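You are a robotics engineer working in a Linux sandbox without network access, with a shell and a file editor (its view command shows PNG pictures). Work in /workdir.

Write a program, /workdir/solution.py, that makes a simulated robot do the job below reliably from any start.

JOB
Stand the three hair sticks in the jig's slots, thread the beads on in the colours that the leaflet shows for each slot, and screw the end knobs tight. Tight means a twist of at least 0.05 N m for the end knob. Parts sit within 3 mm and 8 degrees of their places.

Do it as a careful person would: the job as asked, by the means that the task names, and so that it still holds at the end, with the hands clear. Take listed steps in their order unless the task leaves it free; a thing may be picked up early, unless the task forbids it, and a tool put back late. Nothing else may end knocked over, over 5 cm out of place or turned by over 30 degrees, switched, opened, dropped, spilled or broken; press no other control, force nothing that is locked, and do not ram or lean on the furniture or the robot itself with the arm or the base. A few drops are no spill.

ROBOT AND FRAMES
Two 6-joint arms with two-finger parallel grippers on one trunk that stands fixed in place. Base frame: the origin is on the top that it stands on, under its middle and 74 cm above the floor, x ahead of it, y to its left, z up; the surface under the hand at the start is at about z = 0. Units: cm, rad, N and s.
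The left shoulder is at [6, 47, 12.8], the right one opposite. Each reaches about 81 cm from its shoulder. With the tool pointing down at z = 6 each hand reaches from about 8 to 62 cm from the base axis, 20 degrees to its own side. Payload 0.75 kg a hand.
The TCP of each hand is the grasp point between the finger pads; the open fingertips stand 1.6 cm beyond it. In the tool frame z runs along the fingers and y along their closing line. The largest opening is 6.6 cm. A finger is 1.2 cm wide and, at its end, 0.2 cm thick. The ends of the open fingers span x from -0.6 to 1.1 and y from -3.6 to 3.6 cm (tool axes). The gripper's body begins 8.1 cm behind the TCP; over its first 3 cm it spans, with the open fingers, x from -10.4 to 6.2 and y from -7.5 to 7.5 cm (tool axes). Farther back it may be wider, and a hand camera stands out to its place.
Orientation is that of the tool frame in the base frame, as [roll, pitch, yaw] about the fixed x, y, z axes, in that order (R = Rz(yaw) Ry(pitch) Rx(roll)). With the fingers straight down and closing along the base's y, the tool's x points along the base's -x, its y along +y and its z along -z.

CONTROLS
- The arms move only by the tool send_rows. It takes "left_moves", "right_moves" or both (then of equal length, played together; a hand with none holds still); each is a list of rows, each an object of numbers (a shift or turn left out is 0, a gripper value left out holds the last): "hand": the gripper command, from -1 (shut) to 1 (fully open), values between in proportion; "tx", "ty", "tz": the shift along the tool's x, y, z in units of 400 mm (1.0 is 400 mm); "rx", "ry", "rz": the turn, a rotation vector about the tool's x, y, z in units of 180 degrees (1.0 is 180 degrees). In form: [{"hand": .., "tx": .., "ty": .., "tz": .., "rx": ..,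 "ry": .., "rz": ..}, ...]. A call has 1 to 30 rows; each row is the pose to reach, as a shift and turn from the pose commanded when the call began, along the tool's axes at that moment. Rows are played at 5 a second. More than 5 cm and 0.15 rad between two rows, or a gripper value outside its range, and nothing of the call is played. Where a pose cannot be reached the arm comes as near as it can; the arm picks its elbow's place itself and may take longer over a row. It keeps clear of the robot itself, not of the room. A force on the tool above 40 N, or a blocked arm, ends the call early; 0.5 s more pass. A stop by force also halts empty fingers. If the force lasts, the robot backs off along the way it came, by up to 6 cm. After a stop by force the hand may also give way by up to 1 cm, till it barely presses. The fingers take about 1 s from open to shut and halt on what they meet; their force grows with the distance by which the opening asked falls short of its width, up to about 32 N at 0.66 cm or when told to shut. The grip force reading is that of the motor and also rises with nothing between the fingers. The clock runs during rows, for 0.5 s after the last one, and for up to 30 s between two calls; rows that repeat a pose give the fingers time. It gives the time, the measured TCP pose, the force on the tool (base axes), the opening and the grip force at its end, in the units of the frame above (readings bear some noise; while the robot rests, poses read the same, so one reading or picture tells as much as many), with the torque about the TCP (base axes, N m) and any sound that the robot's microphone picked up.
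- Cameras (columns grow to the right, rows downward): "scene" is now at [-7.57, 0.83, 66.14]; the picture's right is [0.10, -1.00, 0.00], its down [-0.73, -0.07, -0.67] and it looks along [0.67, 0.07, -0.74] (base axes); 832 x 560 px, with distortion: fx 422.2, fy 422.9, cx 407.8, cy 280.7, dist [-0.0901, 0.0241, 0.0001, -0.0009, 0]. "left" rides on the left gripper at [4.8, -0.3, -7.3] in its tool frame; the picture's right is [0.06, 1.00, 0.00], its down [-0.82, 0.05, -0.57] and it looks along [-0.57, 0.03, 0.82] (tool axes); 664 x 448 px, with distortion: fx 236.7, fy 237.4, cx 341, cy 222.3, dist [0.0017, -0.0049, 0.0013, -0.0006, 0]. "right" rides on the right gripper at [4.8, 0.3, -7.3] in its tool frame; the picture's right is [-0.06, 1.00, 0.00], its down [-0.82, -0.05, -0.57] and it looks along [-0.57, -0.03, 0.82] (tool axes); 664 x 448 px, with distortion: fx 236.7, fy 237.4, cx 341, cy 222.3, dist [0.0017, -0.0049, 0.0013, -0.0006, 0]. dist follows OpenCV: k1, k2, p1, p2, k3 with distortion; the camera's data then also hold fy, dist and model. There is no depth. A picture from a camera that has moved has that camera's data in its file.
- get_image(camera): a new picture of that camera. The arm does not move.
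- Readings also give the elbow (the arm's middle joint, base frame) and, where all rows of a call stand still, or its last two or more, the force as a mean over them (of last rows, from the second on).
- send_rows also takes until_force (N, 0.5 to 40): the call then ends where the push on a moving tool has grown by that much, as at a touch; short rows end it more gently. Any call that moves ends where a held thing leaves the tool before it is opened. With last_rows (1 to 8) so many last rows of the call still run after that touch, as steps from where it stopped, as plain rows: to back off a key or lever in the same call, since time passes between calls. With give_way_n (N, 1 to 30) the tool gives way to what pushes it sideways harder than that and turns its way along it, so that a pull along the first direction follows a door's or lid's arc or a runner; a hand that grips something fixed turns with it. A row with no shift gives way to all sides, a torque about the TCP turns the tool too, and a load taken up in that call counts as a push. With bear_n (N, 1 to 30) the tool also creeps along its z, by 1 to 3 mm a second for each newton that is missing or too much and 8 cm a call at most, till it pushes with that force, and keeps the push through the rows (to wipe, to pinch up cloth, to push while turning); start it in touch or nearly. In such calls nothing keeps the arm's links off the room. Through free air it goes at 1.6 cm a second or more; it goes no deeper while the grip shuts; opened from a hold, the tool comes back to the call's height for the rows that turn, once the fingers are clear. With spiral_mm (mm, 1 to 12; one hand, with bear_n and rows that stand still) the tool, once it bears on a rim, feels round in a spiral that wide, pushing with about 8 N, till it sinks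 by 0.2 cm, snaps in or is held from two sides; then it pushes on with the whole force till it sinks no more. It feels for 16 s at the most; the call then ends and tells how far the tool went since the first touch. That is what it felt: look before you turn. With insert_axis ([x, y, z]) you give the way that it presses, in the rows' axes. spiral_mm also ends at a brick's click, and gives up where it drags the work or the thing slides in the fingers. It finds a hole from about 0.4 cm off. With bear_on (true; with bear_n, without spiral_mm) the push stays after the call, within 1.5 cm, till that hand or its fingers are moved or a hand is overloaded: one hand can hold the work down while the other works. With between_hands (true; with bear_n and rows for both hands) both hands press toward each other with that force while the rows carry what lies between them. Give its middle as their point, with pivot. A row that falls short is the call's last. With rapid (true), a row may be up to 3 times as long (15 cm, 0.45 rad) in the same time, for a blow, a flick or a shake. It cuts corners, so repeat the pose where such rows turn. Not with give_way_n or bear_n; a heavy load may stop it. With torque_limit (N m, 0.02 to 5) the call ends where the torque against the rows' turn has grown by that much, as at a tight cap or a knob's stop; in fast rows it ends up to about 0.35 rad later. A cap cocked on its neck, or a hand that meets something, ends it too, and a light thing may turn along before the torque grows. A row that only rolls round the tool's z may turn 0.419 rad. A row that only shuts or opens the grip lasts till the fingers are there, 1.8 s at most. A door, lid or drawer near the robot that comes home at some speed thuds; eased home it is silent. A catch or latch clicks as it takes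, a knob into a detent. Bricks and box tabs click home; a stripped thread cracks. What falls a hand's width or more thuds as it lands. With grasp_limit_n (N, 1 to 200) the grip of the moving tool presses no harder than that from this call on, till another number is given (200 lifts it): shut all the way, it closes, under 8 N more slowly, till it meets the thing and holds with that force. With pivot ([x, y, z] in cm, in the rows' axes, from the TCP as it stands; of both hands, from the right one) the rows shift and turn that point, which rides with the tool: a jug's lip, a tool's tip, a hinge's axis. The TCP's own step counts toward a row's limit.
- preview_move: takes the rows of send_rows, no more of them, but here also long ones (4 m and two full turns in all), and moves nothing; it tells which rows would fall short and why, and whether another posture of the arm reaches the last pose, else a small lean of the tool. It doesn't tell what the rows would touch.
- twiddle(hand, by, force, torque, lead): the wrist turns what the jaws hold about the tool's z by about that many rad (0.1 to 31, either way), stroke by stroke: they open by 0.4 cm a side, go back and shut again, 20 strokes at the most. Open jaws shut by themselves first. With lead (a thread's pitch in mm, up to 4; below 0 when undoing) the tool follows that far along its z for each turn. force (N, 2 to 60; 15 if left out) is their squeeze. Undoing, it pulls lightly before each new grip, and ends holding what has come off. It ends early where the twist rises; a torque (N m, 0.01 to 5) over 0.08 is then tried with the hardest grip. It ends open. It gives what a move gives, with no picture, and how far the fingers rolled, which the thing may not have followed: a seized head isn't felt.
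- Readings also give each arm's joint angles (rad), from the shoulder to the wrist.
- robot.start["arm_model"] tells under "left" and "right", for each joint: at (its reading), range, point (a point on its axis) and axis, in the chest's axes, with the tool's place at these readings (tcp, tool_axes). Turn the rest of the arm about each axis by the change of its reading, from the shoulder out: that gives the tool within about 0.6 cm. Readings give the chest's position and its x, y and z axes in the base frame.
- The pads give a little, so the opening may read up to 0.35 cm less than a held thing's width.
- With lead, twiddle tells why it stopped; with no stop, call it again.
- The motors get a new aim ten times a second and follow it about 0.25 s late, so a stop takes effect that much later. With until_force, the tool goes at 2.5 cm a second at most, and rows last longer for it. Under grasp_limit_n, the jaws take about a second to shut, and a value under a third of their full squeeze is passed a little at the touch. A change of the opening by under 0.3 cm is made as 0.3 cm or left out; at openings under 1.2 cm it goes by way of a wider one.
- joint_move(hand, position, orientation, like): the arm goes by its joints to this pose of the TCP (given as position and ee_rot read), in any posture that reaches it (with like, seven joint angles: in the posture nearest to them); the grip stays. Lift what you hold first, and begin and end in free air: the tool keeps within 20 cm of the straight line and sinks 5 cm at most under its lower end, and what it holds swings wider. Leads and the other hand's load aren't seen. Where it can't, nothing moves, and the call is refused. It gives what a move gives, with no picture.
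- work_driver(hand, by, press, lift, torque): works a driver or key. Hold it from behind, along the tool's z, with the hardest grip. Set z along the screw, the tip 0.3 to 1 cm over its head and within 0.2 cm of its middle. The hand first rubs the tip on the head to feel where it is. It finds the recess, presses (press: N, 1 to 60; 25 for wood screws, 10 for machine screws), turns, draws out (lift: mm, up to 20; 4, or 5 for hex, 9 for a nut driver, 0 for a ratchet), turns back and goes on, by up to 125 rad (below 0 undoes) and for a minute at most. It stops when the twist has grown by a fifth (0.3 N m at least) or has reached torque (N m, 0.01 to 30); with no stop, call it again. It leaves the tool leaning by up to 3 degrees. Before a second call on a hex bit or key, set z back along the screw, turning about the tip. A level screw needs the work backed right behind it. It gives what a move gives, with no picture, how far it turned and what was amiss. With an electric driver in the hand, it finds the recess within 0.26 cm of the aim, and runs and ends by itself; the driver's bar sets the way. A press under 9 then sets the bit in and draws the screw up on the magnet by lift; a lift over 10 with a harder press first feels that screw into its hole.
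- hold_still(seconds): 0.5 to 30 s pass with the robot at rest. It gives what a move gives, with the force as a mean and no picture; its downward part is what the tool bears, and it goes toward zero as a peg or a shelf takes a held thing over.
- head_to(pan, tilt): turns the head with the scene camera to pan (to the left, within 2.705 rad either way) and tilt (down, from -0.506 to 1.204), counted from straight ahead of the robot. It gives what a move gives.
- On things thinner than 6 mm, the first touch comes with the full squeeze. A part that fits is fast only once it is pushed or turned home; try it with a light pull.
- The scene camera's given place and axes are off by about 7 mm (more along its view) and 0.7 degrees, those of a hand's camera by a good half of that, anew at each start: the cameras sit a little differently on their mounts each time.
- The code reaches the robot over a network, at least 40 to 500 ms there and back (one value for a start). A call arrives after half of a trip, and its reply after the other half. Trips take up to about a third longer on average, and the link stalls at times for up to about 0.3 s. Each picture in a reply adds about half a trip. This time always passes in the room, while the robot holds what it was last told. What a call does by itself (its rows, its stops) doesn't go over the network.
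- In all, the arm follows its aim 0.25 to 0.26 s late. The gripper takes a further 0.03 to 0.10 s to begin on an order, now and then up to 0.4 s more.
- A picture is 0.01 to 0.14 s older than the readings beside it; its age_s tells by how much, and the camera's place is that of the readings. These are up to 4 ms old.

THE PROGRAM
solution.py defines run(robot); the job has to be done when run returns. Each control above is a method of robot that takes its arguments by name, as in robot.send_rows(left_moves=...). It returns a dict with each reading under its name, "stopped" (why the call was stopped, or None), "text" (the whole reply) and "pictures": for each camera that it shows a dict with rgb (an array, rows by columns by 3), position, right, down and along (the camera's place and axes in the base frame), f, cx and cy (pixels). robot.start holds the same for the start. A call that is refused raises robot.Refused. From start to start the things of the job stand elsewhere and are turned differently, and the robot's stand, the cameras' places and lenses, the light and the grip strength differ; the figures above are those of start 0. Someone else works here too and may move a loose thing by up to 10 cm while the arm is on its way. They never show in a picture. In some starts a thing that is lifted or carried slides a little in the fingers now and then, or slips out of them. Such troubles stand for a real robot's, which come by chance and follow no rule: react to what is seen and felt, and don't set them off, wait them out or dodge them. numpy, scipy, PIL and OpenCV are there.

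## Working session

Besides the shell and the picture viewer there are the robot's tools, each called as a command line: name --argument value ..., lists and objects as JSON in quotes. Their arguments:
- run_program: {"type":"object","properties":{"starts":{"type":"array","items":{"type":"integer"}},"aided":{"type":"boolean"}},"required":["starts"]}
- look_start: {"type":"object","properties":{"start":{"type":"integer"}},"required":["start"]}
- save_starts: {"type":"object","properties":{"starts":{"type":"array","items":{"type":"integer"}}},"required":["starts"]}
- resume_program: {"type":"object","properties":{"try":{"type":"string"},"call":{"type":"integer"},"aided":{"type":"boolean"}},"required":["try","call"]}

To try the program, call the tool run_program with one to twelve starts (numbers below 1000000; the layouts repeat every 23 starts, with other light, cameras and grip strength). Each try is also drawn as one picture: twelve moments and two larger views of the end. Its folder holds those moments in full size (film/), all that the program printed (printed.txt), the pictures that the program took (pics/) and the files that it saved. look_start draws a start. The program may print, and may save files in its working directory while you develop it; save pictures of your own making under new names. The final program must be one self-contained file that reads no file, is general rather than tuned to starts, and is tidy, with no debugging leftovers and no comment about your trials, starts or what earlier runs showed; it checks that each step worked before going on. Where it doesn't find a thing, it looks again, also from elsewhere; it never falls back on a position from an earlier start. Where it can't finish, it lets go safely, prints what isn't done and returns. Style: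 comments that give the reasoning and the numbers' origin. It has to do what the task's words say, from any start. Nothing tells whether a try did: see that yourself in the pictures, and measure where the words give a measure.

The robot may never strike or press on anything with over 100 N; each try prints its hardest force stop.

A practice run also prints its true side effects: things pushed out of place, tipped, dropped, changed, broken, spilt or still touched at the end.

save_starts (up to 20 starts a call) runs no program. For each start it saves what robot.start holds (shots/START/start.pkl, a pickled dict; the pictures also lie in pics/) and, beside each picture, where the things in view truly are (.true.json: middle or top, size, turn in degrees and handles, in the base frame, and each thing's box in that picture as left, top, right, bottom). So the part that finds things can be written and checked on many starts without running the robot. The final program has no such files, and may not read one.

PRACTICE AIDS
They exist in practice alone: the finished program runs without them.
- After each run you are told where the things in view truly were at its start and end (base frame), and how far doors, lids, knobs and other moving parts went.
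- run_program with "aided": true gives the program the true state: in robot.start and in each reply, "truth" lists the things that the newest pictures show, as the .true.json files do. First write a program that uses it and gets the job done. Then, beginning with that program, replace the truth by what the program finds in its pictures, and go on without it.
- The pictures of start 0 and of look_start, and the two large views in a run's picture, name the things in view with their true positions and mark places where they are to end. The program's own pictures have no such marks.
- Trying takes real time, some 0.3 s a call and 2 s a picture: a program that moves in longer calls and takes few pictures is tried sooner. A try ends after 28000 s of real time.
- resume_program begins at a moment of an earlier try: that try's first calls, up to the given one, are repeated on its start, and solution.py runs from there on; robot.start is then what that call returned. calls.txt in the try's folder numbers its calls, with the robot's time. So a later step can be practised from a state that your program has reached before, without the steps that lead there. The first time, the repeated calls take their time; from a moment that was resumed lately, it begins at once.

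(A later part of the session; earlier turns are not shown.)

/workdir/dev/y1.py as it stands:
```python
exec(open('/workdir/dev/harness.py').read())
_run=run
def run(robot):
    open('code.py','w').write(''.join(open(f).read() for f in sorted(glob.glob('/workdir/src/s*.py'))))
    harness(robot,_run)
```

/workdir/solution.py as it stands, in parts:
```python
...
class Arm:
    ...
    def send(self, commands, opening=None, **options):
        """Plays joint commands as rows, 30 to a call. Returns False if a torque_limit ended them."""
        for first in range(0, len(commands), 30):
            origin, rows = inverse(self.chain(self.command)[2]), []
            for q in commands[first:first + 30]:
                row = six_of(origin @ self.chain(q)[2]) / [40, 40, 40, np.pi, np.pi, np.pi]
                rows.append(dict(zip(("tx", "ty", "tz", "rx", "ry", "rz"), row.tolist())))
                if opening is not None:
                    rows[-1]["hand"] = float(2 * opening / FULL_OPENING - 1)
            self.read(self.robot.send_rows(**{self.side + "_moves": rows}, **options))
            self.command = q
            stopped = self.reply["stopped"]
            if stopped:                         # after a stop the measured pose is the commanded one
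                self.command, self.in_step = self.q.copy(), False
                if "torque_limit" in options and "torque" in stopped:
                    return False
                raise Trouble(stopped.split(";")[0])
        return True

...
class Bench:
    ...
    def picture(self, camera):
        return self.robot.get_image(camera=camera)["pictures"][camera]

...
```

View /workdir/runs/038_start19/film.png

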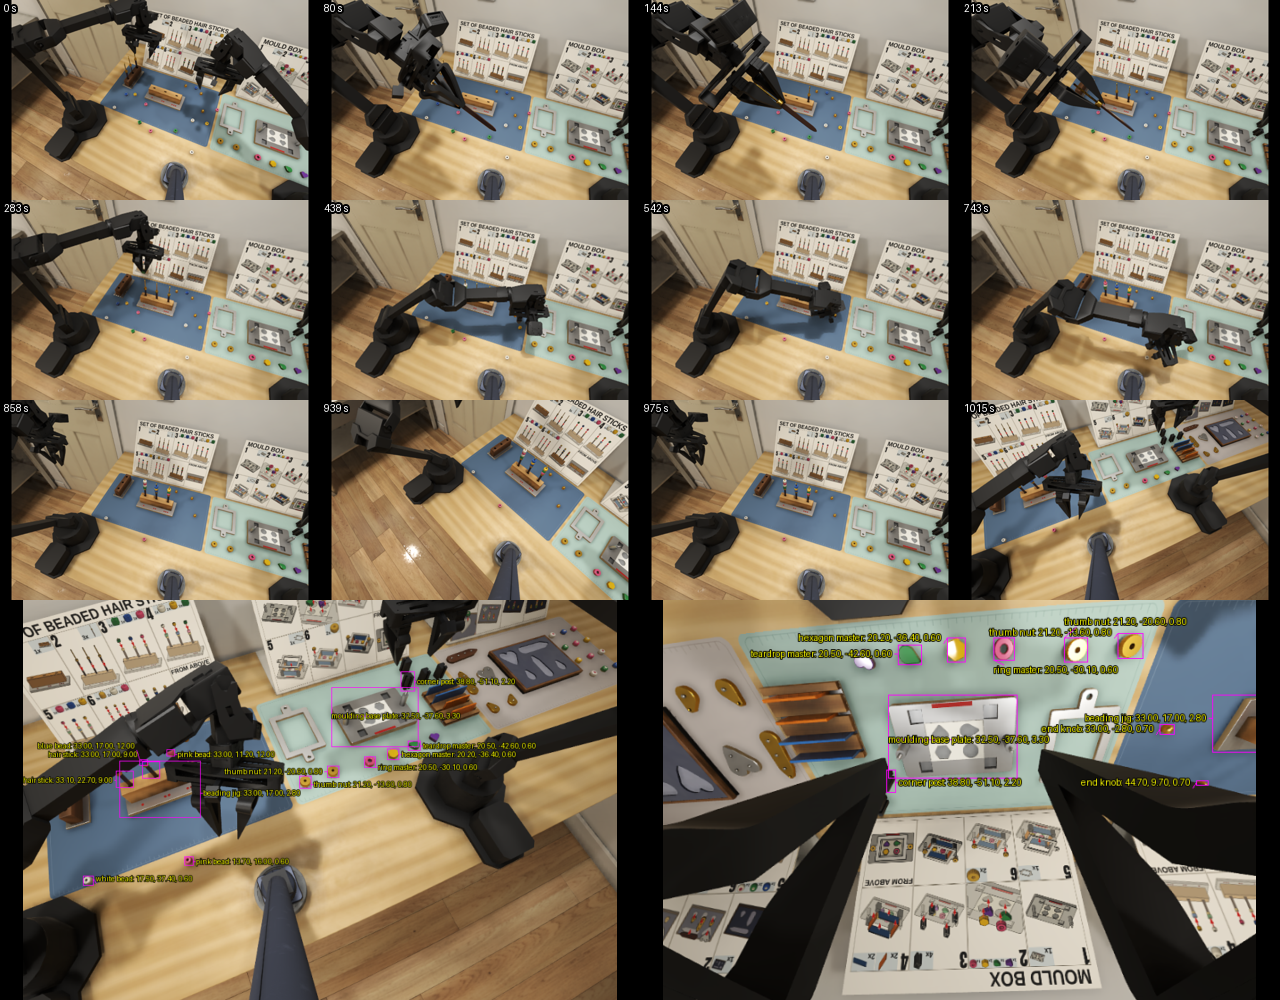

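```bash
cd /workdir; cp dev/y1.py solution.py; python - <<'E'
import json,glob,re
for f in sorted(glob.glob('/workdir/runs/038_start19/pics/*.json'),key=lambda f:int(f.split('/')[-1].split('_')[0])):
    n=int(f.split('/')[-1].split('_')[0])
    if n>545 and 'left' in f:
        d=json.load(open(f)); print(n,d['position'],[round(x,2) for x in d['along']],end=' | ')
E
sed -n 495,575p runs/038_start19/calls.txt | tr '\n' ';' | sed 's/send_rows/r/g; s/get_image/I/g'
```

```text
548 [30.28, 26.59, 28.46] [0.35, -0.42, -0.84] | 550 [16.03, 39.25, 15.84] [0.29, -0.32, -0.9] | 553 [16.34, 41.96, 11.51] [0.14, -0.56, -0.81] | 557 [28.76, 22.93, 28.24] [0.52, -0.0, -0.86] | 560 [30.08, 26.71, 28.73] [0.36, -0.42, -0.83] | 563 [12.04, -0.86, 15.48] [0.17, -0.34, -0.92] | 566 [11.61, -0.37, 12.46] [0.18, -0.35, -0.92] | 573 [19.43, 2.17, 14.95] [0.07, -0.41, -0.91] | 581 [18.71, 4.26, 14.96] [0.11, -0.54, -0.84] | 584 [18.73, 4.1, 11.67] [0.12, -0.54, -0.84] | 592 [20.4, 20.58, 30.39] [0.52, -0.0, -0.86] | 595 [29.07, 23.24, 30.14] [0.52, -0.01, -0.85] | 604 [28.86, 23.15, 28.76] [0.51, -0.0, -0.86] | 606 [15.59, 37.36, 15.79] [0.39, -0.0, -0.92] | 609 [16.3, 42.02, 11.43] [0.14, -0.56, -0.81] | 613 [29.02, 17.01, 28.24] [0.51, 0.01, -0.86] | 616 [30.13, 21.19, 28.59] [0.35, -0.41, -0.84] | 626 [16.91, 39.98, 15.22] [0.08, -0.43, -0.9] | 629 [16.41, 41.97, 11.55] [0.14, -0.56, -0.82] | 633 [28.88, 17.5, 28.48] [0.51, -0.0, -0.86] | 636 [30.22, 21.04, 28.74] [0.36, -0.41, -0.84] | 645 [33.75, 17.15, 25.92] [0.51, 0.01, -0.86] | 647 [38.37, 37.2, 26.64] [0.53, -0.03, -0.84] | 649 [9.85, 5.09, 15.71] [-0.04, 0.03, -1.0] | 651 [33.02, 3.74, 24.78] [0.63, -0.16, -0.76] | 653 [18.86, 9.6, 27.01] [0.51, 0.01, -0.86] | 655 [18.21, 31.18, 26.94] [0.52, -0.0, -0.85] | 658 [18.03, -5.17, 25.18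] [0.55, -0.13, -0.83] | 660 [30.22, 48.7, 26.62] [0.56, -0.03, -0.82] | 662 [33.74, 36.7, 15.87] [-0.23, 0.5, -0.83] | 664 [8.9, 12.53, 26.54] [0.52, 0.05, -0.86] | 673 [41.56, 40.58, 25.34] [-0.05, -0.62, -0.79] | 676 [28.89, 17.49, 28.7] [0.51, 0.0, -0.86] | 678 [30.28, 21.15, 28.55] [0.36, -0.41, -0.84] | 687 [34.27, 17.57, 25.87] [0.5, 0.01, -0.86] | 689 [38.22, 37.12, 26.68] [0.53, -0.02, -0.85] | 691 [33.05, 3.49, 24.98] [0.64, -0.17, -0.75] | 693 [9.7, -3.96, 15.93] [-0.04, 0.01, -1.0] | 495 707.9 s r;496 708.0 s I;497 709.2 s r;498 711.1 s r;499 715.0 s r;500 715.2 s I;501 716.1 s joint_move;502 718.8 s r;503 718.9 s I;504 722.1 s r;505 722.2 s I;506 725.8 s r;507 727.2 s r;508 727.4 s I;509 728.5 s r;510 730.4 s r;511 734.3 s r;512 734.5 s I;513 735.4 s joint_move;514 738.1 s r;515 738.2 s I;516 742.9 s r;517 743.0 s I;518 744.8 s r;519 746.3 s r;520 746.4 s I;521 748.2 s r;522 749.5 s r;523 751.4 s r;524 753.4 s r;525 754.9 s r;526 758.0 s r;527 758.1 s I;528 760.1 s r;529 761.8 s r;530 763.0 s r;531 764.2 s r;532 765.5 s r;533 767.3 s r;534 768.8 s r;535 768.9 s I;536 770.6 s r;537 772.2 s r;538 772.3 s I;539 774.1 s r;540 775.9 s r;541 777.2 s r;542 779.4 s r;543 780.9 s r;544 784.4 s r;545 784.5 s I;546 786.4 s r;547 787.7 s r;548 787.8 s I;549 790.0 s r;550 791.7 s r;551 793.3 s r;552 794.5 s r;553 796.0 s r;554 797.2 s r;555 798.9 s r;556 800.1 s r;557 800.3 s I;558 803.7 s r;559 803.8 s I;560 808.8 s r;561 810.4 s r;562 810.6 s I;563 811.8 s r;564 813.6 s r;565 817.6 s r;566 817.7 s I;567 818.6 s joint_move;568 821.3 s r;569 821.4 s I;570 825.4 s r;571 826.5 s head_to;572 826.7 s I;573 828.9 s head_to;574 829.1 s I;575 831.8 s head_to;
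```

run_program --starts '[19]' --aided true

```text
start 19: the program ran to its end; ended at 1080 s after 687 calls; force stops 0; side effects: none; picture: runs/039_start19/film.png
truly, at the start (base frame, cm): hair stick middle [33.4, 38.0, 8.6], turned -68.0 degrees; green bead middle [15.5, 22.4, 0.6], turned -134.0 degrees; white bead middle [17.5, 37.4, 0.6], turned 118.0 degrees; pink bead middle [36.5, -9.2, 0.6], turned -111.0 degrees; white bead middle [26.2, 0.4, 0.6], turned 99.0 degrees; hair stick middle [38.0, 38.2, 8.6], turned -133.0 degrees; blue bead middle [26.8, 36.0, 0.6], turned -91.0 degrees; yellow bead middle [27.2, -6.2, 0.6], turned 1.0 degrees; blue bead middle [45.5, 4.1, 0.6], turned 95.0 degrees; white bead middle [11.9, -3.5, 0.6], turned -29.0 degrees; hair stick middle [42.9, 38.0, 8.6], turned -23.0 degrees; pink bead middle [25.4, 24.1, 0.6], turned -151.0 degrees; green bead middle [18.2, 5.9, 0.6], turned 163.0 degrees; yellow bead middle [28.6, 31.8, 0.6], turned 13.0 degrees; pink bead middle [13.7, 16.0, 0.6], turned 93.0 degrees; end knob middle [33.0, -2.8, 0.7], turned -83.0 degrees
truly, at the end (base frame, cm): white bead middle [17.5, 37.4, 0.6], turned 118.0 degrees; pink bead middle [32.9, 11.2, 12.0], turned 38.0 degrees; hair stick middle [33.0, 17.0, 9.0], turned -94.0 degrees; blue bead middle [33.0, 17.0, 12.0], turned -120.0 degrees; hair stick middle [33.0, 22.7, 9.0], turned -94.0 degrees; pink bead middle [26.1, 25.2, 0.6], turned 107.0 degrees; end knob middle [33.0, -2.8, 0.7], turned -83.0 degrees; hexagon master middle [20.2, -36.4, 0.6], turned -70.0 degrees; ring master middle [20.5, -30.1, 0.6], turned -90.0 degrees; moulding base plate middle [32.5, -37.6, 3.3], turned -90.0 degrees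; teardrop master middle [20.5, -42.6, 0.6], turned -30.0 degrees; thumb nut middle [21.2, -13.6, 0.8], turned -90.0 degrees; thumb nut middle [21.2, -20.6, 0.8], turned -90.0 degrees; corner post middle [38.8, -51.1, 2.2], turned -90.0 degrees; beading jig middle [33.0, 17.0, 2.8], turned -90.0 degrees; short wall middle [24.0, -59.1, 2.4], turned -90.0 degrees
While trying to thread bead 1 in slot 3: stopped in row 6 (left hand): the held thing left the tool.
While trying to thread bead 2 in slot 2: the yellow part is no longer in place.
While trying to thread bead 4 in slot 1: the left arm fell short.
While trying to thread bead 4 in slot 1: the left arm fell short.
While trying to thread bead 4 in slot 2: the left arm fell short.
While trying to thread bead 4 in slot 2: the left arm fell short.
While trying to thread bead 4 in slot 2: no clear way for the left hand to [ 7.4 -4.7  6.6].
While trying to thread bead 4 in slot 2: no clear way for the left hand to [22.1  8.9 19.2].
While trying to thread bead 4 in slot 2: no clear way for the left hand to [32.3 17.  21.2].
While trying to thread bead 4 in slot 2: no clear way for the left hand to [32.3 17.  21.2].
While trying to thread bead 4 in slot 2: no clear way for the left hand to [32.3 17.  21.2].
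Gave up: could not thread bead 4 in slot 2.
Gave up: no clear way for the left hand to [20. 51. 30.].
Not done: thread bead 4 in slot 2; thread bead 4 in slot 3; screw the knob tight in slot 1; screw the knob tight in slot 2; screw the knob tight in slot 3; set the stick in slot 1 upright; set the stick in slot 2 upright; set the stick in slot 3 upright
calls 687 cpu 91
```

```bash
cd /workdir && cp hist/built_a.py solution.py && wc -l solution.py src/* && ls runs | tail -30 && ls runs/039_start19 | head -50
```

```text
  2376 solution.py
   112 src/s1_geom.py
   137 src/s2_view.py
   193 src/s3_arm.py
   265 src/s4_models.py
    75 src/s4b_find.py
    85 src/s5_calib.py
   124 src/s6_room.py
   195 src/s7_job.py
    57 src/s7b_leaflet.py
   237 src/s8_sticks.py
   204 src/s8b_fallen.py
   366 src/s9_parts.py
   246 src/s9b_pins.py
   124 src/s9z_run.py
  4796 total
031_start2
031_start3
031_start6
032_start23
032_start24
032_start27
032_start30
033_start23
034_start25
034_start26
034_start28
034_start29
034_start31
034_start32
035_start25
036_start33
036_start34
036_start46
036_start53
037_start12
037_start13
037_start14
037_start15
038_start16
038_start17
038_start18
038_start19
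038_start20
038_start21
039_start19
calls.txt
code.py
cp0.pkl
cp158.pkl
cp223.pkl
cp249.pkl
cp275.pkl
cp28.pkl
cp332.pkl
cp358.pkl
cp413.pkl
cp438.pkl
cp462.pkl
cp507.pkl
cp531.pkl
cp596.pkl
cp93.pkl
film
film.png
log.pkl
notes.txt
pics
printed.txt
solution.py
```

```bash
cd /workdir && cat runs/039_start19/notes.txt | cut -c1-220 | tail -150
```

```text
415| way left [-0.78 0 0] True
418| close green 0.89 [ 0.01 -0.   -0.01]
421| grip [0.07 0.04 0.11] 1.35 13.10
427| held 0.79 215 [0.19 0.   1.2 ] [-0.1   0.   -0.02] [-0.02  0.   -1.  ]
427| pin 0.50 [-0.   -0.08 15.5 ]
430|   down -0.55 [-0.05  0.08  0.01]
431|   down -0.90 [-0.07  0.08  0.03]
432|   down -1.40 [-0.05  0.05 -0.  ]
433|   down -2.60 [-0.06  0.04  0.06]
434|   down -3.80 [0.01 0.03 0.01]
438| topmost green 0.61 [ 0.07 -0.11  0.  ]
438| == thread bead 3 in slot 1 611.10 438
438| fetch pink pink 0.69 [13.4 16.   0.6] left
440|   is it [pink 1] 1.08 [pink 0] 0.48 [-0.35 -0.04 -0.01] [-0.  0.  1.]
440| way left [-1.31 0 0] True
443| close pink 1.02 [ 0.01 -0.    0.01]
446| grip [ 0.12 -0.01  0.18] 1.50 16.50
452| held 0.71 177 [0.11 0.   1.14] [-0.2   0.   -0.06] [ 0.02  0.   -1.  ]
452| topmost white 0.65 [ 0.13 -0.23  0.  ]
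452| pin 0.45 [ 0.12 -0.24 15.5 ]
455|   down -0.55 [-0.03 -0.01  0.  ]
456|   down -0.90 [-0.01 -0.02 -0.06]
457|   down -1.40 [ 0.01 -0.02  0.01]
458|   down -2.60 [-0.01 -0.03 -0.04]
462| topmost pink 0.68 [ 0.19 -0.29  0.  ]
462| == thread bead 3 in slot 2 646.40 462
462| fetch blue blue 0.66 [45.   4.   0.6] left
464|   is it [blue 1] 0.73 [blue 0] 0.23 [-0.12  0.07 -0.02] [0. 0. 1.]
466|   is it [blue 1] 0.76 [white 1] 0.35 [-0.08  0.23  0.01] [0. 0. 1.]
469|   is it [blue 1] 0.86 [white 1] 0.90 [-0.15  0.2   0.01] [-0.  0.  1.]
469| way left [-1.47 0.15 0] True
472| close blue 0.86 [ 0.04 -0.07  0.05]
476| grip [-0.06  0.07 -0.06] 1.47 11.60
479| held 0.70 95 [ 0.43 -0.    1.21] [ 0.06 -0.   -0.04] [-0.15  0.   -0.99]
481| put [-0.01 -0.02 -0.01] [30.38  2.95] 1
483| fetch blue blue 1.00 [30.38  2.95  0.6 ] left
485|   is it [blue 1] 1.04 [blue 0] 0.54 [-0.01 -0.11 -0.01] [-0. -0.  1.]
485| way left [-1.60 0 0] True
488| close blue 0.74 [-0.01 -0.01 -0.05]
491| grip [0.06 0.2  0.11] 1.50 12.50
497| held 0.62 163 [0.21 0.01 1.28] [-0.1   0.01  0.02] [-0.06  0.01 -1.  ]
497| topmost yellow 0.49 [0.07 0.04 0.  ]
497| pin 0.47 [ 0.05  0.02 15.5 ]
500|   down -0.55 [-0.04  0.01 -0.  ]
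501|   down -0.90 [-0.04  0.01 -0.02]
502|   down -1.40 [-0.02  0.02  0.03]
503|   down -2.60 [0.01 0.04 0.03]
507| topmost blue 0.51 [ 0.07 -0.02  0.  ]
507| == thread bead 3 in slot 3 731.30 507
507| fetch yellow knob 0.76 [28.  31.6  0.6] left
509|   is it [yellow 1] 1.16 [knob -1] 0.58 [-0.05  0.15 -0.02] [-0.  0.  1.]
509| way left [0.52 0 0] True
512| close yellow 1.18 [0.02 0.07 0.05]
515| grip [ 0.06 -0.14  0.08] 1.50 12.90
521| held 0.77 192 [0.21 0.   1.17] [-0.12  0.   -0.03] [-0.02  0.01 -1.  ]
521| topmost green 0.59 [ 0.04 -0.08  0.  ]
521| pin 0.43 [ 0.05 -0.04 15.5 ]
524|   down -0.55 [0.02 0.   0.09]
525|   down -0.90 [-0.   -0.03  0.03]
526|   down -1.40 [-0.01  0.01 -0.08]
527|   down -2.60 [-0.06 -0.04  0.02]
531| topmost yellow 0.52 [-0.08 -0.02  0.  ]
531| == thread bead 4 in slot 1 769.00 531
531| fetch white white 0.76 [17.2 37.2  0.6] left
533|   is it [white 1] 1.14 [white 0] 0.64 [-0.36  0.07  0.02] [ 0. -0.  1.]
533| way left [-1.31 0 0] True
536| close white 1.06 [-0.02  0.    0.06]
537| TROUBLE the left arm fell short 
540| topmost white 0.48 None
543| topmost white 0.48 None
543| fetch white white 1.00 [16.82 37.27  0.67] left
545|   is it [white 1] 1.14 [white 0] 0.64 [-0.01 -0.   -0.06] [ 0. -0.  1.]
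545| way left [-1.31 0 0] True
548| close white 1.09 [0.01 0.02 0.05]
549| TROUBLE the left arm fell short 
552| topmost white 0.48 None
555| topmost white 0.48 None
555| fetch white white 0.52 [11.4 -3.6  0.6] left
557|   is it [white 1] 1.16 [white 0] 0.66 [-0.08 -0.02 -0.07] [-0.  0.  1.]
557| way left [-1.05 -0.15 0] True
560| close white 1.17 [-0.02  0.01 -0.07]
565| grip [-0.   -0.02  0.19] 1.50 12.80
568| held 0.58 70 [ 0.14 -0.03  1.42] [-0.13 -0.03 -0.06] [ 0.14 -0.   -0.99]
571| put [-0.09  0.01 -0.1 ] [18.39 -1.08] 1
573| fetch white white 1.00 [18.39 -1.08  0.6 ] left
575|   is it [white 1] 1.11 [white 0] 0.54 [ 0.26 -0.51 -0.03] [-0.  0.  1.]
575| way left [-1.31 0 0] True
578| close white 1.14 [ 0.02  0.   -0.05]
581| grip [0.15 0.04 0.23] 1.50 16.10
587| held 0.78 193 [0.09 0.01 1.16] [-0.16  0.01 -0.06] [-0.05  0.   -1.  ]
587| topmost pink 0.71 [ 0.19 -0.29  0.  ]
587| pin 0.41 [ 0.11 -0.23 15.5 ]
590|   down -0.55 [-0.   -0.02 -0.1 ]
591|   down -0.90 [ 0.03 -0.04  0.13]
592|   down -1.40 [ 0.05 -0.01  0.12]
596| topmost white 0.69 [ 0.07 -0.26  0.  ]
596| == thread bead 4 in slot 2 866.20 596
596| fetch white white 1.00 [16.81 37.29  0.67] left
598|   is it [white 1] 1.11 [white 0] 0.61 [ 0.04  0.01 -0.03] [ 0. -0.  1.]
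598| way left [-1.31 0 0] True
601| close white 1.06 [-0.04 -0.    0.05]
602| TROUBLE the left arm fell short 
605| topmost white 0.48 None
608| topmost white 0.48 None
611| search white [[white 1.00 [16.81 37.3   0.69]]]
613| search white [[white 1.00 [16.81 37.3   0.69]] [white 0.28 [4.  2.6 0.6]]]
615| search white [[white 1.00 [16.81 37.3   0.69]] [white 0.28 [4.  2.6 0.6]] [white 0.25 [ 3.8 -2.6  0.6]]]
615| fetch white white 1.00 [16.81 37.3   0.69] left
617|   is it [white 1] 1.07 [white 0] 0.57 [ 0.04 -0.01 -0.06] [ 0. -0.  1.]
617| way left [-1.31 0 0] True
620| close white 1.06 [-0.04 -0.02  0.05]
621| TROUBLE the left arm fell short 
624| topmost white 0.48 None
627| topmost white 0.48 None
630| search white [[white 1.00 [16.8  37.26  0.68]] [white 0.28 [4.  2.6 0.6]] [white 0.25 [ 3.8 -2.6  0.6]]]
632| search white [[white 1.00 [16.8  37.26  0.68]] [white 0.28 [4.  2.6 0.6]] [white 0.25 [ 3.8 -2.6  0.6]]]
634| search white [[white 1.00 [16.8  37.26  0.68]] [white 0.28 [4.  2.6 0.6]] [white 0.25 [ 3.8 -2.6  0.6]]]
636| search white [[white 1.00 [16.8  37.26  0.68]] [white 0.28 [4.  2.6 0.6]] [white 0.25 [ 3.8 -2.6  0.6]]]
638| search white [[white 1.00 [16.8  37.26  0.68]] [white 0.28 [4.  2.6 0.6]] [white 0.25 [ 3.8 -2.6  0.6]]]
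638| fetch white white 0.28 [4.  2.6 0.6] left
640|   is it [white 1] 0.50 [white 0] 0 [-1.43 -1.57 -0.02] [0. 0. 1.]
642| search white [[white 1.00 [16.8  37.26  0.68]] [white 0.00 [4.  2.6 0.6]] [white 0.25 [ 3.8 -2.6  0.6]]]
644| search white [[white 1.00 [16.8  37.26  0.68]] [white 0.00 [4.  2.6 0.6]] [white 0.25 [ 3.8 -2.6  0.6]]]
646| search white [[white 1.00 [16.8  37.26  0.68]] [white 0.00 [4.  2.6 0.6]] [white 0.25 [ 3.8 -2.6  0.6]]]
648| search white [[white 1.00 [16.8  37.26  0.68]] [white 0.00 [4.  2.6 0.6]] [white 0.25 [ 3.8 -2.6  0.6]]]
650| search white [[white 1.00 [16.8  37.26  0.68]] [white 0.00 [4.  2.6 0.6]] [white 0.25 [ 3.8 -2.6  0.6]] [white 0.71 [31.3  40.65  1.6 ]]]
650| fetch white white 0.71 [31.3  40.65  1.6 ] left
652|   is it [white 0] 0.60 [white 1] 0.10 [ 0.23 -0.47  0.21] [ 0.03  1.   -0.  ]
654|   is it [white 0] 0.59 [white 1] 0.19 [ 0.23 -0.47  0.21] [ 0.03  1.   -0.  ]
656| search white [[white 1.00 [16.8  37.26  0.68]] [white 0.00 [4.  2.6 0.6]] [white 0.25 [ 3.8 -2.6  0.6]] [white 0.00 [31.3  40.65  1.6 ]]]
659| search white [[white 1.00 [16.8  37.26  0.68]] [white 0.00 [4.  2.6 0.6]] [white 0.25 [ 3.8 -2.6  0.6]] [white 0.00 [31.3  40.65  1.6 ]]]
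661| search white [[white 1.00 [16.8  37.26  0.68]] [white 0.25 [4.  2.6 0.6]] [white 0.25 [ 3.8 -2.6  0.6]] [white 0.00 [31.3  40.65  1.6 ]]]
663| search white [[white 1.00 [16.8  37.26  0.68]] [white 0.25 [4.  2.6 0.6]] [white 0.25 [ 3.8 -2.6  0.6]] [white 0.00 [31.3  40.65  1.6 ]]]
665| search white [[white 1.00 [16.8  37.26  0.68]] [white 0.25 [4.  2.6 0.6]] [white 0.25 [ 3.8 -2.6  0.6]] [white 0.00 [31.3  40.65  1.6 ]]]
665| fetch white white 0.25 [ 3.8 -2.6  0.6] left
665| TROUBLE no clear way for the left hand to [ 7.4 -4.7  6.6] 
668| topmost white 0.48 None
670| topmost white 0.48 None
673| search white [[white 1.00 [16.8  37.26  0.68]] [white 0.25 [4.  2.6 0.6]] [white 0.25 [ 3.8 -2.6  0.6]] [white 0.00 [31.3  40.65  1.6 ]]]
675| search white [[white 1.00 [16.8  37.26  0.68]] [white 0.26 [4.  2.6 0.6]] [white 0.25 [ 3.8 -2.6  0.6]] [white 0.00 [31.3  40.65  1.6 ]]]
677| search white [[white 1.00 [16.8  37.26  0.68]] [white 0.26 [4.  2.6 0.6]] [white 0.25 [ 3.8 -2.6  0.6]] [white 0.00 [31.3  40.65  1.6 ]]]
679| search white [[white 1.00 [16.8  37.26  0.68]] [white 0.26 [4.  2.6 0.6]] [white 0.25 [ 3.8 -2.6  0.6]] [white 0.00 [31.3  40.65  1.6 ]]]
681| search white [[white 1.00 [16.8  37.26  0.68]] [white 0.26 [4.  2.6 0.6]] [white 0.25 [ 3.8 -2.6  0.6]] [white 0.00 [31.3  40.65  1.6 ]]]
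683| search white [[white 1.00 [16.8  37.26  0.68]] [white 0.26 [4.  2.6 0.6]] [white 0.25 [ 3.8 -2.6  0.6]] [white 0.00 [31.3  40.65  1.6 ]]]
683| fetch white white 0.25 [ 3.8 -2.6  0.6] left
685|   is it [white 1] 0.50 [white 0] 0 [-1.6   1.51 -0.01] [-0. -0.  1.]
685| TROUBLE no clear way for the left hand to [22.1  8.9 19.2] 
686| TROUBLE no clear way for the left hand to [32.3 17.  21.2] 
687| TROUBLE no clear way for the left hand to [32.3 17.  21.2] 
687| TROUBLE no clear way for the left hand to [32.3 17.  21.2] 
```

```bash
cd /workdir && cat src/s1_geom.py src/s3_arm.py
```

```text
"""Stands three hair sticks in the jig, threads the beads as the leaflet shows, and screws the knobs tight.

The head's camera finds the jig, the rack and the leaflet. The joints read a few degrees off, so an arm
first learns its errors from views of the jig; the last millimetres of every step are then steered by its
own camera, which sees the fingers, what they hold and the goal in one picture. The left arm does the work;
the right one only brings in parts that lie too far away. Each step is checked, and one that has failed is
taken up again from what is seen: a thing that was moved or has slipped is searched for and picked up anew.
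"""

import itertools

import cv2
import numpy as np
from scipy import ndimage
from scipy.optimize import least_squares
from scipy.spatial import ConvexHull
from scipy.spatial.transform import Rotation

cv2.setNumThreads(1)


class Trouble(Exception):
    """A step did not work out; the text says which."""


class Lost(Trouble):
    """A thing was not found by the widest search, so trying again is of no use."""


MISHAPS = (Trouble, ValueError, IndexError, cv2.error)      # a view that shows nothing can leave a fit without data


# ---------------------------------------------------------------- geometry
# Lengths are in cm and angles in rad. A pose is a 4 x 4 matrix.

UP = np.array([0.0, 0.0, 1.0])
FINGERS_DOWN = np.diag([-1.0, 1.0, -1.0])


def turn(vector):
    return cv2.Rodrigues(np.asarray(vector, float))[0]


def turn_vector(matrix):
    return Rotation.from_matrix(matrix[:3, :3]).as_rotvec()


def pose(rotation=np.eye(3), position=(0, 0, 0)):
    result = np.eye(4)
    result[:3, :3], result[:3, 3] = rotation, position
    return result


def inverse(frame):
    return pose(frame[:3, :3].T, -frame[:3, :3].T @ frame[:3, 3])


def apply(frame, points):
    return np.asarray(points, float) @ frame[:3, :3].T + frame[:3, 3]


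def nudge(six):
    """The pose for a shift (first three numbers) and a turn vector (last three)."""
    return pose(turn(six[3:6]), six[:3])


def six_of(frame):
    return np.r_[frame[:3, 3], turn_vector(frame)]


def flat(x, y, yaw, z=0.0):
    return pose(turn([0, 0, yaw]), (x, y, z))


def moved(frame, shift):
    return pose(frame[:3, :3], frame[:3, 3] + shift)


def pointing_down(position, yaw=0.0, tilt=0.0):
    """A tool pose with the fingers down; tilt swings their tips away from the camera's side."""
    return pose(turn([0, 0, yaw]) @ turn([0, -tilt, 0]) @ FINGERS_DOWN, position)


def norm(vectors):
    return np.linalg.norm(vectors, axis=-1)


def unit(vectors):
    vectors = np.asarray(vectors, float)
    return vectors / (norm(vectors)[..., None] + 1e-12)


def swing(source, target):
    """The shortest turn that takes one direction to another."""
    axis = np.cross(unit(source), unit(target))
    return turn(unit(axis) * np.arctan2(norm(axis), unit(source) @ unit(target)))


def wrap(angle, period=2 * np.pi):
    return (angle + period / 2) % period - period / 2


def around(point, radius):
    return point[0] - radius, point[0] + radius, point[1] - radius, point[1] + radius


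def level_shifts(reach, step):
    return np.array(list(itertools.product(*[np.arange(-reach, reach, step)] * 2, [0])))


def heading(vector):
    return np.arctan2(vector[1], vector[0])


# ---------------------------------------------------------------- the arms

JOINTS = [0, 1, 3, 4, 5, 6]     # of the seven readings the third is a joint with no range
FULL_OPENING = 6.6
WRIST_TO_TCP = 20.1             # from the arm model
LEAST_ELBOW = 0.6               # the elbow is straight at 0.2; nearer to that, poses get touchy
LEAST_WRIST = 0.4               # likewise the wrist, which is straight at 0


class Arm:
    """One arm, driven in joint space so that friction and zero errors can be allowed for."""

    def __init__(self, robot, side):
        self.robot, self.side = robot, side
        model, chest = robot.start["arm_model"][side], np.array(robot.start["chest position"])
        self.model_angles = np.array(model["at"])[JOINTS]
        self.limits = np.array(model["range"])[JOINTS]
        self.points = np.array(model["point"])[JOINTS] + chest
        self.axes = unit(np.array(model["axis"])[JOINTS])
        self.model_tool = pose(Rotation.from_matrix(np.transpose(model["tool_axes"])).as_matrix(),
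                               np.array(model["tcp"]) + chest)
        self.shoulder = self.points[1]
        self.zero = np.zeros(6)             # true joint angle minus its reading
        self.shift = np.zeros(3)            # the arm's place relative to where the head saw the jig
        self.mount = np.eye(4)              # the hand camera in the tool frame
        # Each joint rests short of its command by  offset + friction * (sign of its last motion).
        # Both are tracked by a Kalman filter; the first guesses are typical readings, in mrad.
        self.lag = np.array([[0, 0, 0, 0, 0, 0], [3, 11, 8.5, 10, 3.5, 3]]).T / 1000
        self.lag_cov = np.array([np.diag(v) ** 2 for v in zip([3, 10, 10, 4, 5, 3], [1.5, 4, 3, 4, 2, 1.5])]) / 1e6
        self.read(robot.start)
        self.command, self.in_step = self.q.copy(), False

    # -- kinematics

    def chain(self, q):
        """Joint axes, points on them, and the tool's pose at the true angles q."""
        rotation, shift, axes, points = np.eye(3), np.zeros(3), np.empty((6, 3)), np.empty((6, 3))
        for i in range(6):
            axes[i], points[i] = rotation @ self.axes[i], rotation @ self.points[i] + shift
            step = turn(axes[i] * (q[i] - self.model_angles[i]))
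            rotation, shift = step @ rotation, step @ (shift - points[i]) + points[i]
        return axes, points, pose(rotation, shift) @ self.model_tool

    def invert(self, goal, q):
        """Damped Newton steps from q; a turn of 1 rad counts as 20 cm."""
        for _ in range(30):
            axes, points, tool = self.chain(q)
            error = np.r_[goal[:3, 3] - tool[:3, 3], 20 * turn_vector(goal[:3, :3] @ tool[:3, :3].T)]
            if norm(error) < 1e-3:
                return q, True
            jacobian = np.vstack([np.cross(axes, tool[:3, 3] - points).T, 20 * axes.T])
            step = np.linalg.solve(jacobian.T @ jacobian + 0.01 * np.eye(6), jacobian.T @ error)
            q = q + step * min(1, 0.4 / np.abs(step).max())
        return q, False

    def tool(self, q=None):
        return moved(self.chain((self.q if q is None else q) + self.zero)[2], self.shift)

    def solve(self, goal, near=None):
        """The readings at which the tool is truly at goal (elbow up), or None if out of reach."""
        goal = moved(goal, -self.shift)
        wrist = goal[:3, 3] - WRIST_TO_TCP * goal[:3, 2] - self.shoulder
        if not 12 < norm(wrist) < 60:
            return None
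        if near is None:
            bend = 2 * np.arccos(norm(wrist) / 60.6)            # both links are 30.3 long
            lift = np.pi / 2 - np.arcsin(wrist[2] / norm(wrist)) - bend / 2
            sense = np.sign(self.axes[0, 2])                    # the arms are mirror images of each other
            near = np.array([sense * heading(wrist), lift - 0.2, bend + 0.2, 0, 0, 0])
            in_wrist = Rotation.from_matrix(self.chain(near)[2][:3, :3].T @ goal[:3, :3])
            near[3:] = in_wrist.as_euler("ZYZ") * [sense, 1, sense]
        q, found = self.invert(goal, near + self.zero)
        q = q - self.zero
        inside = np.all(q > self.limits[:, 0] + 0.08) and np.all(q < self.limits[:, 1] - 0.08)
        return q if found and inside and q[2] > LEAST_ELBOW and q[4] > LEAST_WRIST else None

    # -- talking to the robot

    def read(self, reply):
        """The pose is read more finely than the angles, so the angles are refined from it."""
        self.reply = reply
        tool = pose(Rotation.from_euler("xyz", reply[self.side + "_ee_rot"]).as_matrix(),
                    reply[self.side + "_position"])
        self.q = self.invert(tool, np.array(reply[self.side + "_joint angles"])[JOINTS])[0]
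        self.width = reply[self.side + "_gripper_width"]
        self.squeeze = reply[self.side + "_grasp_force"]

    def get_in_step(self):
        """Rows count from the commanded pose, which is not reported; an absolute move fixes it."""
        self.command = self.q + self.lag[:, 0]
        tool = self.chain(self.command)[2]
        self.read(self.robot.joint_move(
            hand=self.side, position=tool[:3, 3].tolist(), like=np.insert(self.command, 2, 0).tolist(),
            orientation=Rotation.from_matrix(tool[:3, :3]).as_euler("xyz").tolist()))
        self.in_step = True

    def send(self, commands, opening=None, **options):
        """Plays joint commands as rows, 30 to a call. Returns False if a torque_limit ended them."""
        for first in range(0, len(commands), 30):
            origin, rows = inverse(self.chain(self.command)[2]), []
            for q in commands[first:first + 30]:
                row = six_of(origin @ self.chain(q)[2]) / [40, 40, 40, np.pi, np.pi, np.pi]
                rows.append(dict(zip(("tx", "ty", "tz", "rx", "ry", "rz"), row.tolist())))
                if opening is not None:
                    rows[-1]["hand"] = float(2 * opening / FULL_OPENING - 1)
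            self.read(self.robot.send_rows(**{self.side + "_moves": rows}, **options))
            self.command = q
            stopped = self.reply["stopped"]
            if stopped:                         # after a stop the measured pose is the commanded one
                self.command, self.in_step = self.q.copy(), False
                if "torque_limit" in options and "torque" in stopped:
                    return False
                raise Trouble(stopped.split(";")[0])
        return True

    def follow(self, path, speed=3.0, free=True, **options):
        """Runs through joint readings at up to speed cm a row, easing in and out.

        In free air the lag that is left at the end trains the friction model."""
        path = np.vstack([self.q, path])
        tools = [self.tool(q) for q in path]
        steps = [six_of(inverse(a) @ b) for a, b in zip(tools, tools[1:])]
        rows = np.r_[0, np.cumsum([max(norm(s[:3]) / speed, norm(s[3:]) / min(0.11, speed / 12), 1e-6)
                                   for s in steps])]
        pace = np.ones(int(np.ceil(rows[-1])) + 1)
        pace[0], pace[-1] = 0.6, 0.4
        commands, last, run = [], self.q, np.zeros(6)
        for at in np.cumsum(pace) * rows[-1] / pace.sum():
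            q = np.array([np.interp(at, rows, path[:, j]) for j in range(6)])
            run = np.where((q - last) * run > 0, run + q - last, q - last)
            commands.append(q + self.lag[:, 0] + self.lag[:, 1] * np.clip(run / 0.001, -1, 1))
            last = q
        self.send(commands + commands[-1:], **options)
        if free and np.abs(self.command - self.q - self.lag[:, 0]).max() > 0.07:        # friction makes up to 0.03
            self.command, self.in_step = self.q.copy(), False
            raise Trouble(f"the {self.side} arm fell short")
        travel = norm((self.q - path[0])[:5])
        # The offsets come from gravity, so they drift as the posture changes, most in the big joints.
        self.lag_cov[:, 0, 0] += (np.array([5, 40, 40, 5, 20, 3]) / 1000 * travel) ** 2 + 3e-4 ** 2
        for j in range(6):
            if free and min(abs(run[j]), np.abs(self.q[j] - path[:, j]).max()) > 0.002:
                seen = np.array([1, np.sign(run[j])])
                gain = self.lag_cov[j] @ seen / (seen @ self.lag_cov[j] @ seen + 0.002 ** 2)
                self.lag[j] += gain * (self.command[j] - self.q[j] - seen @ self.lag[j])
                self.lag_cov[j] -= np.outer(gain, seen @ self.lag_cov[j])

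    def straight(self, goal, q=None):
        """Joint readings along the straight line to goal, or None if it leaves the reach."""
        q = self.q if q is None else q
        start, path = self.tool(q), []
        six = six_of(inverse(start) @ goal)
        count = int(max(norm(six[:3]) / 1.5, norm(six[3:]) / 0.15)) + 1
        for k in range(1, count + 1):
            q = self.solve(start @ nudge(six * k / count), q)
            if q is None:
                return None
            path.append(q)
        return path

    def go(self, goal, **options):
        path = self.straight(goal)
        if path is None:
            raise Trouble(f"the {self.side} hand cannot reach {goal[:3, 3].round(1)}")
        self.follow(path, **options)

    def miss(self, goal):
        """Where the tool is relative to goal, along goal's axes."""
        return (inverse(goal) @ self.tool())[:3, 3]

    def reach(self, goal, tolerance, speed=0.6):
        """A move in free air that is repeated while friction leaves it short."""
        for _ in range(4):
            self.go(goal, speed=speed)
            if np.all(np.abs(self.miss(goal)) < tolerance):
                break

    def grip(self, opening, **options):
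        self.send([self.command] * 2, opening, **options)

    def holds(self, width=None):
        """The pads give, so the opening reads up to 0.35 less than the width between them."""
        return self.squeeze > 3 and (self.width > 0.2 if width is None else -0.35 < self.width - width < 0.12)

    def relax(self):
        """Takes the allowance for friction out of the command, so the tool presses on nothing."""
        self.send([self.q + self.lag[:, 0]] * 2)

    def roll(self, angle, step, **options):
        """Turns only the last joint, to a reading. Returns False if a torque_limit ended it."""
        angles = np.linspace(self.command[5], angle, int(abs(angle - self.command[5]) / step) + 2)
        return self.send([np.r_[self.command[:5], a] for a in np.r_[angles[1:], angle]], **options)
```

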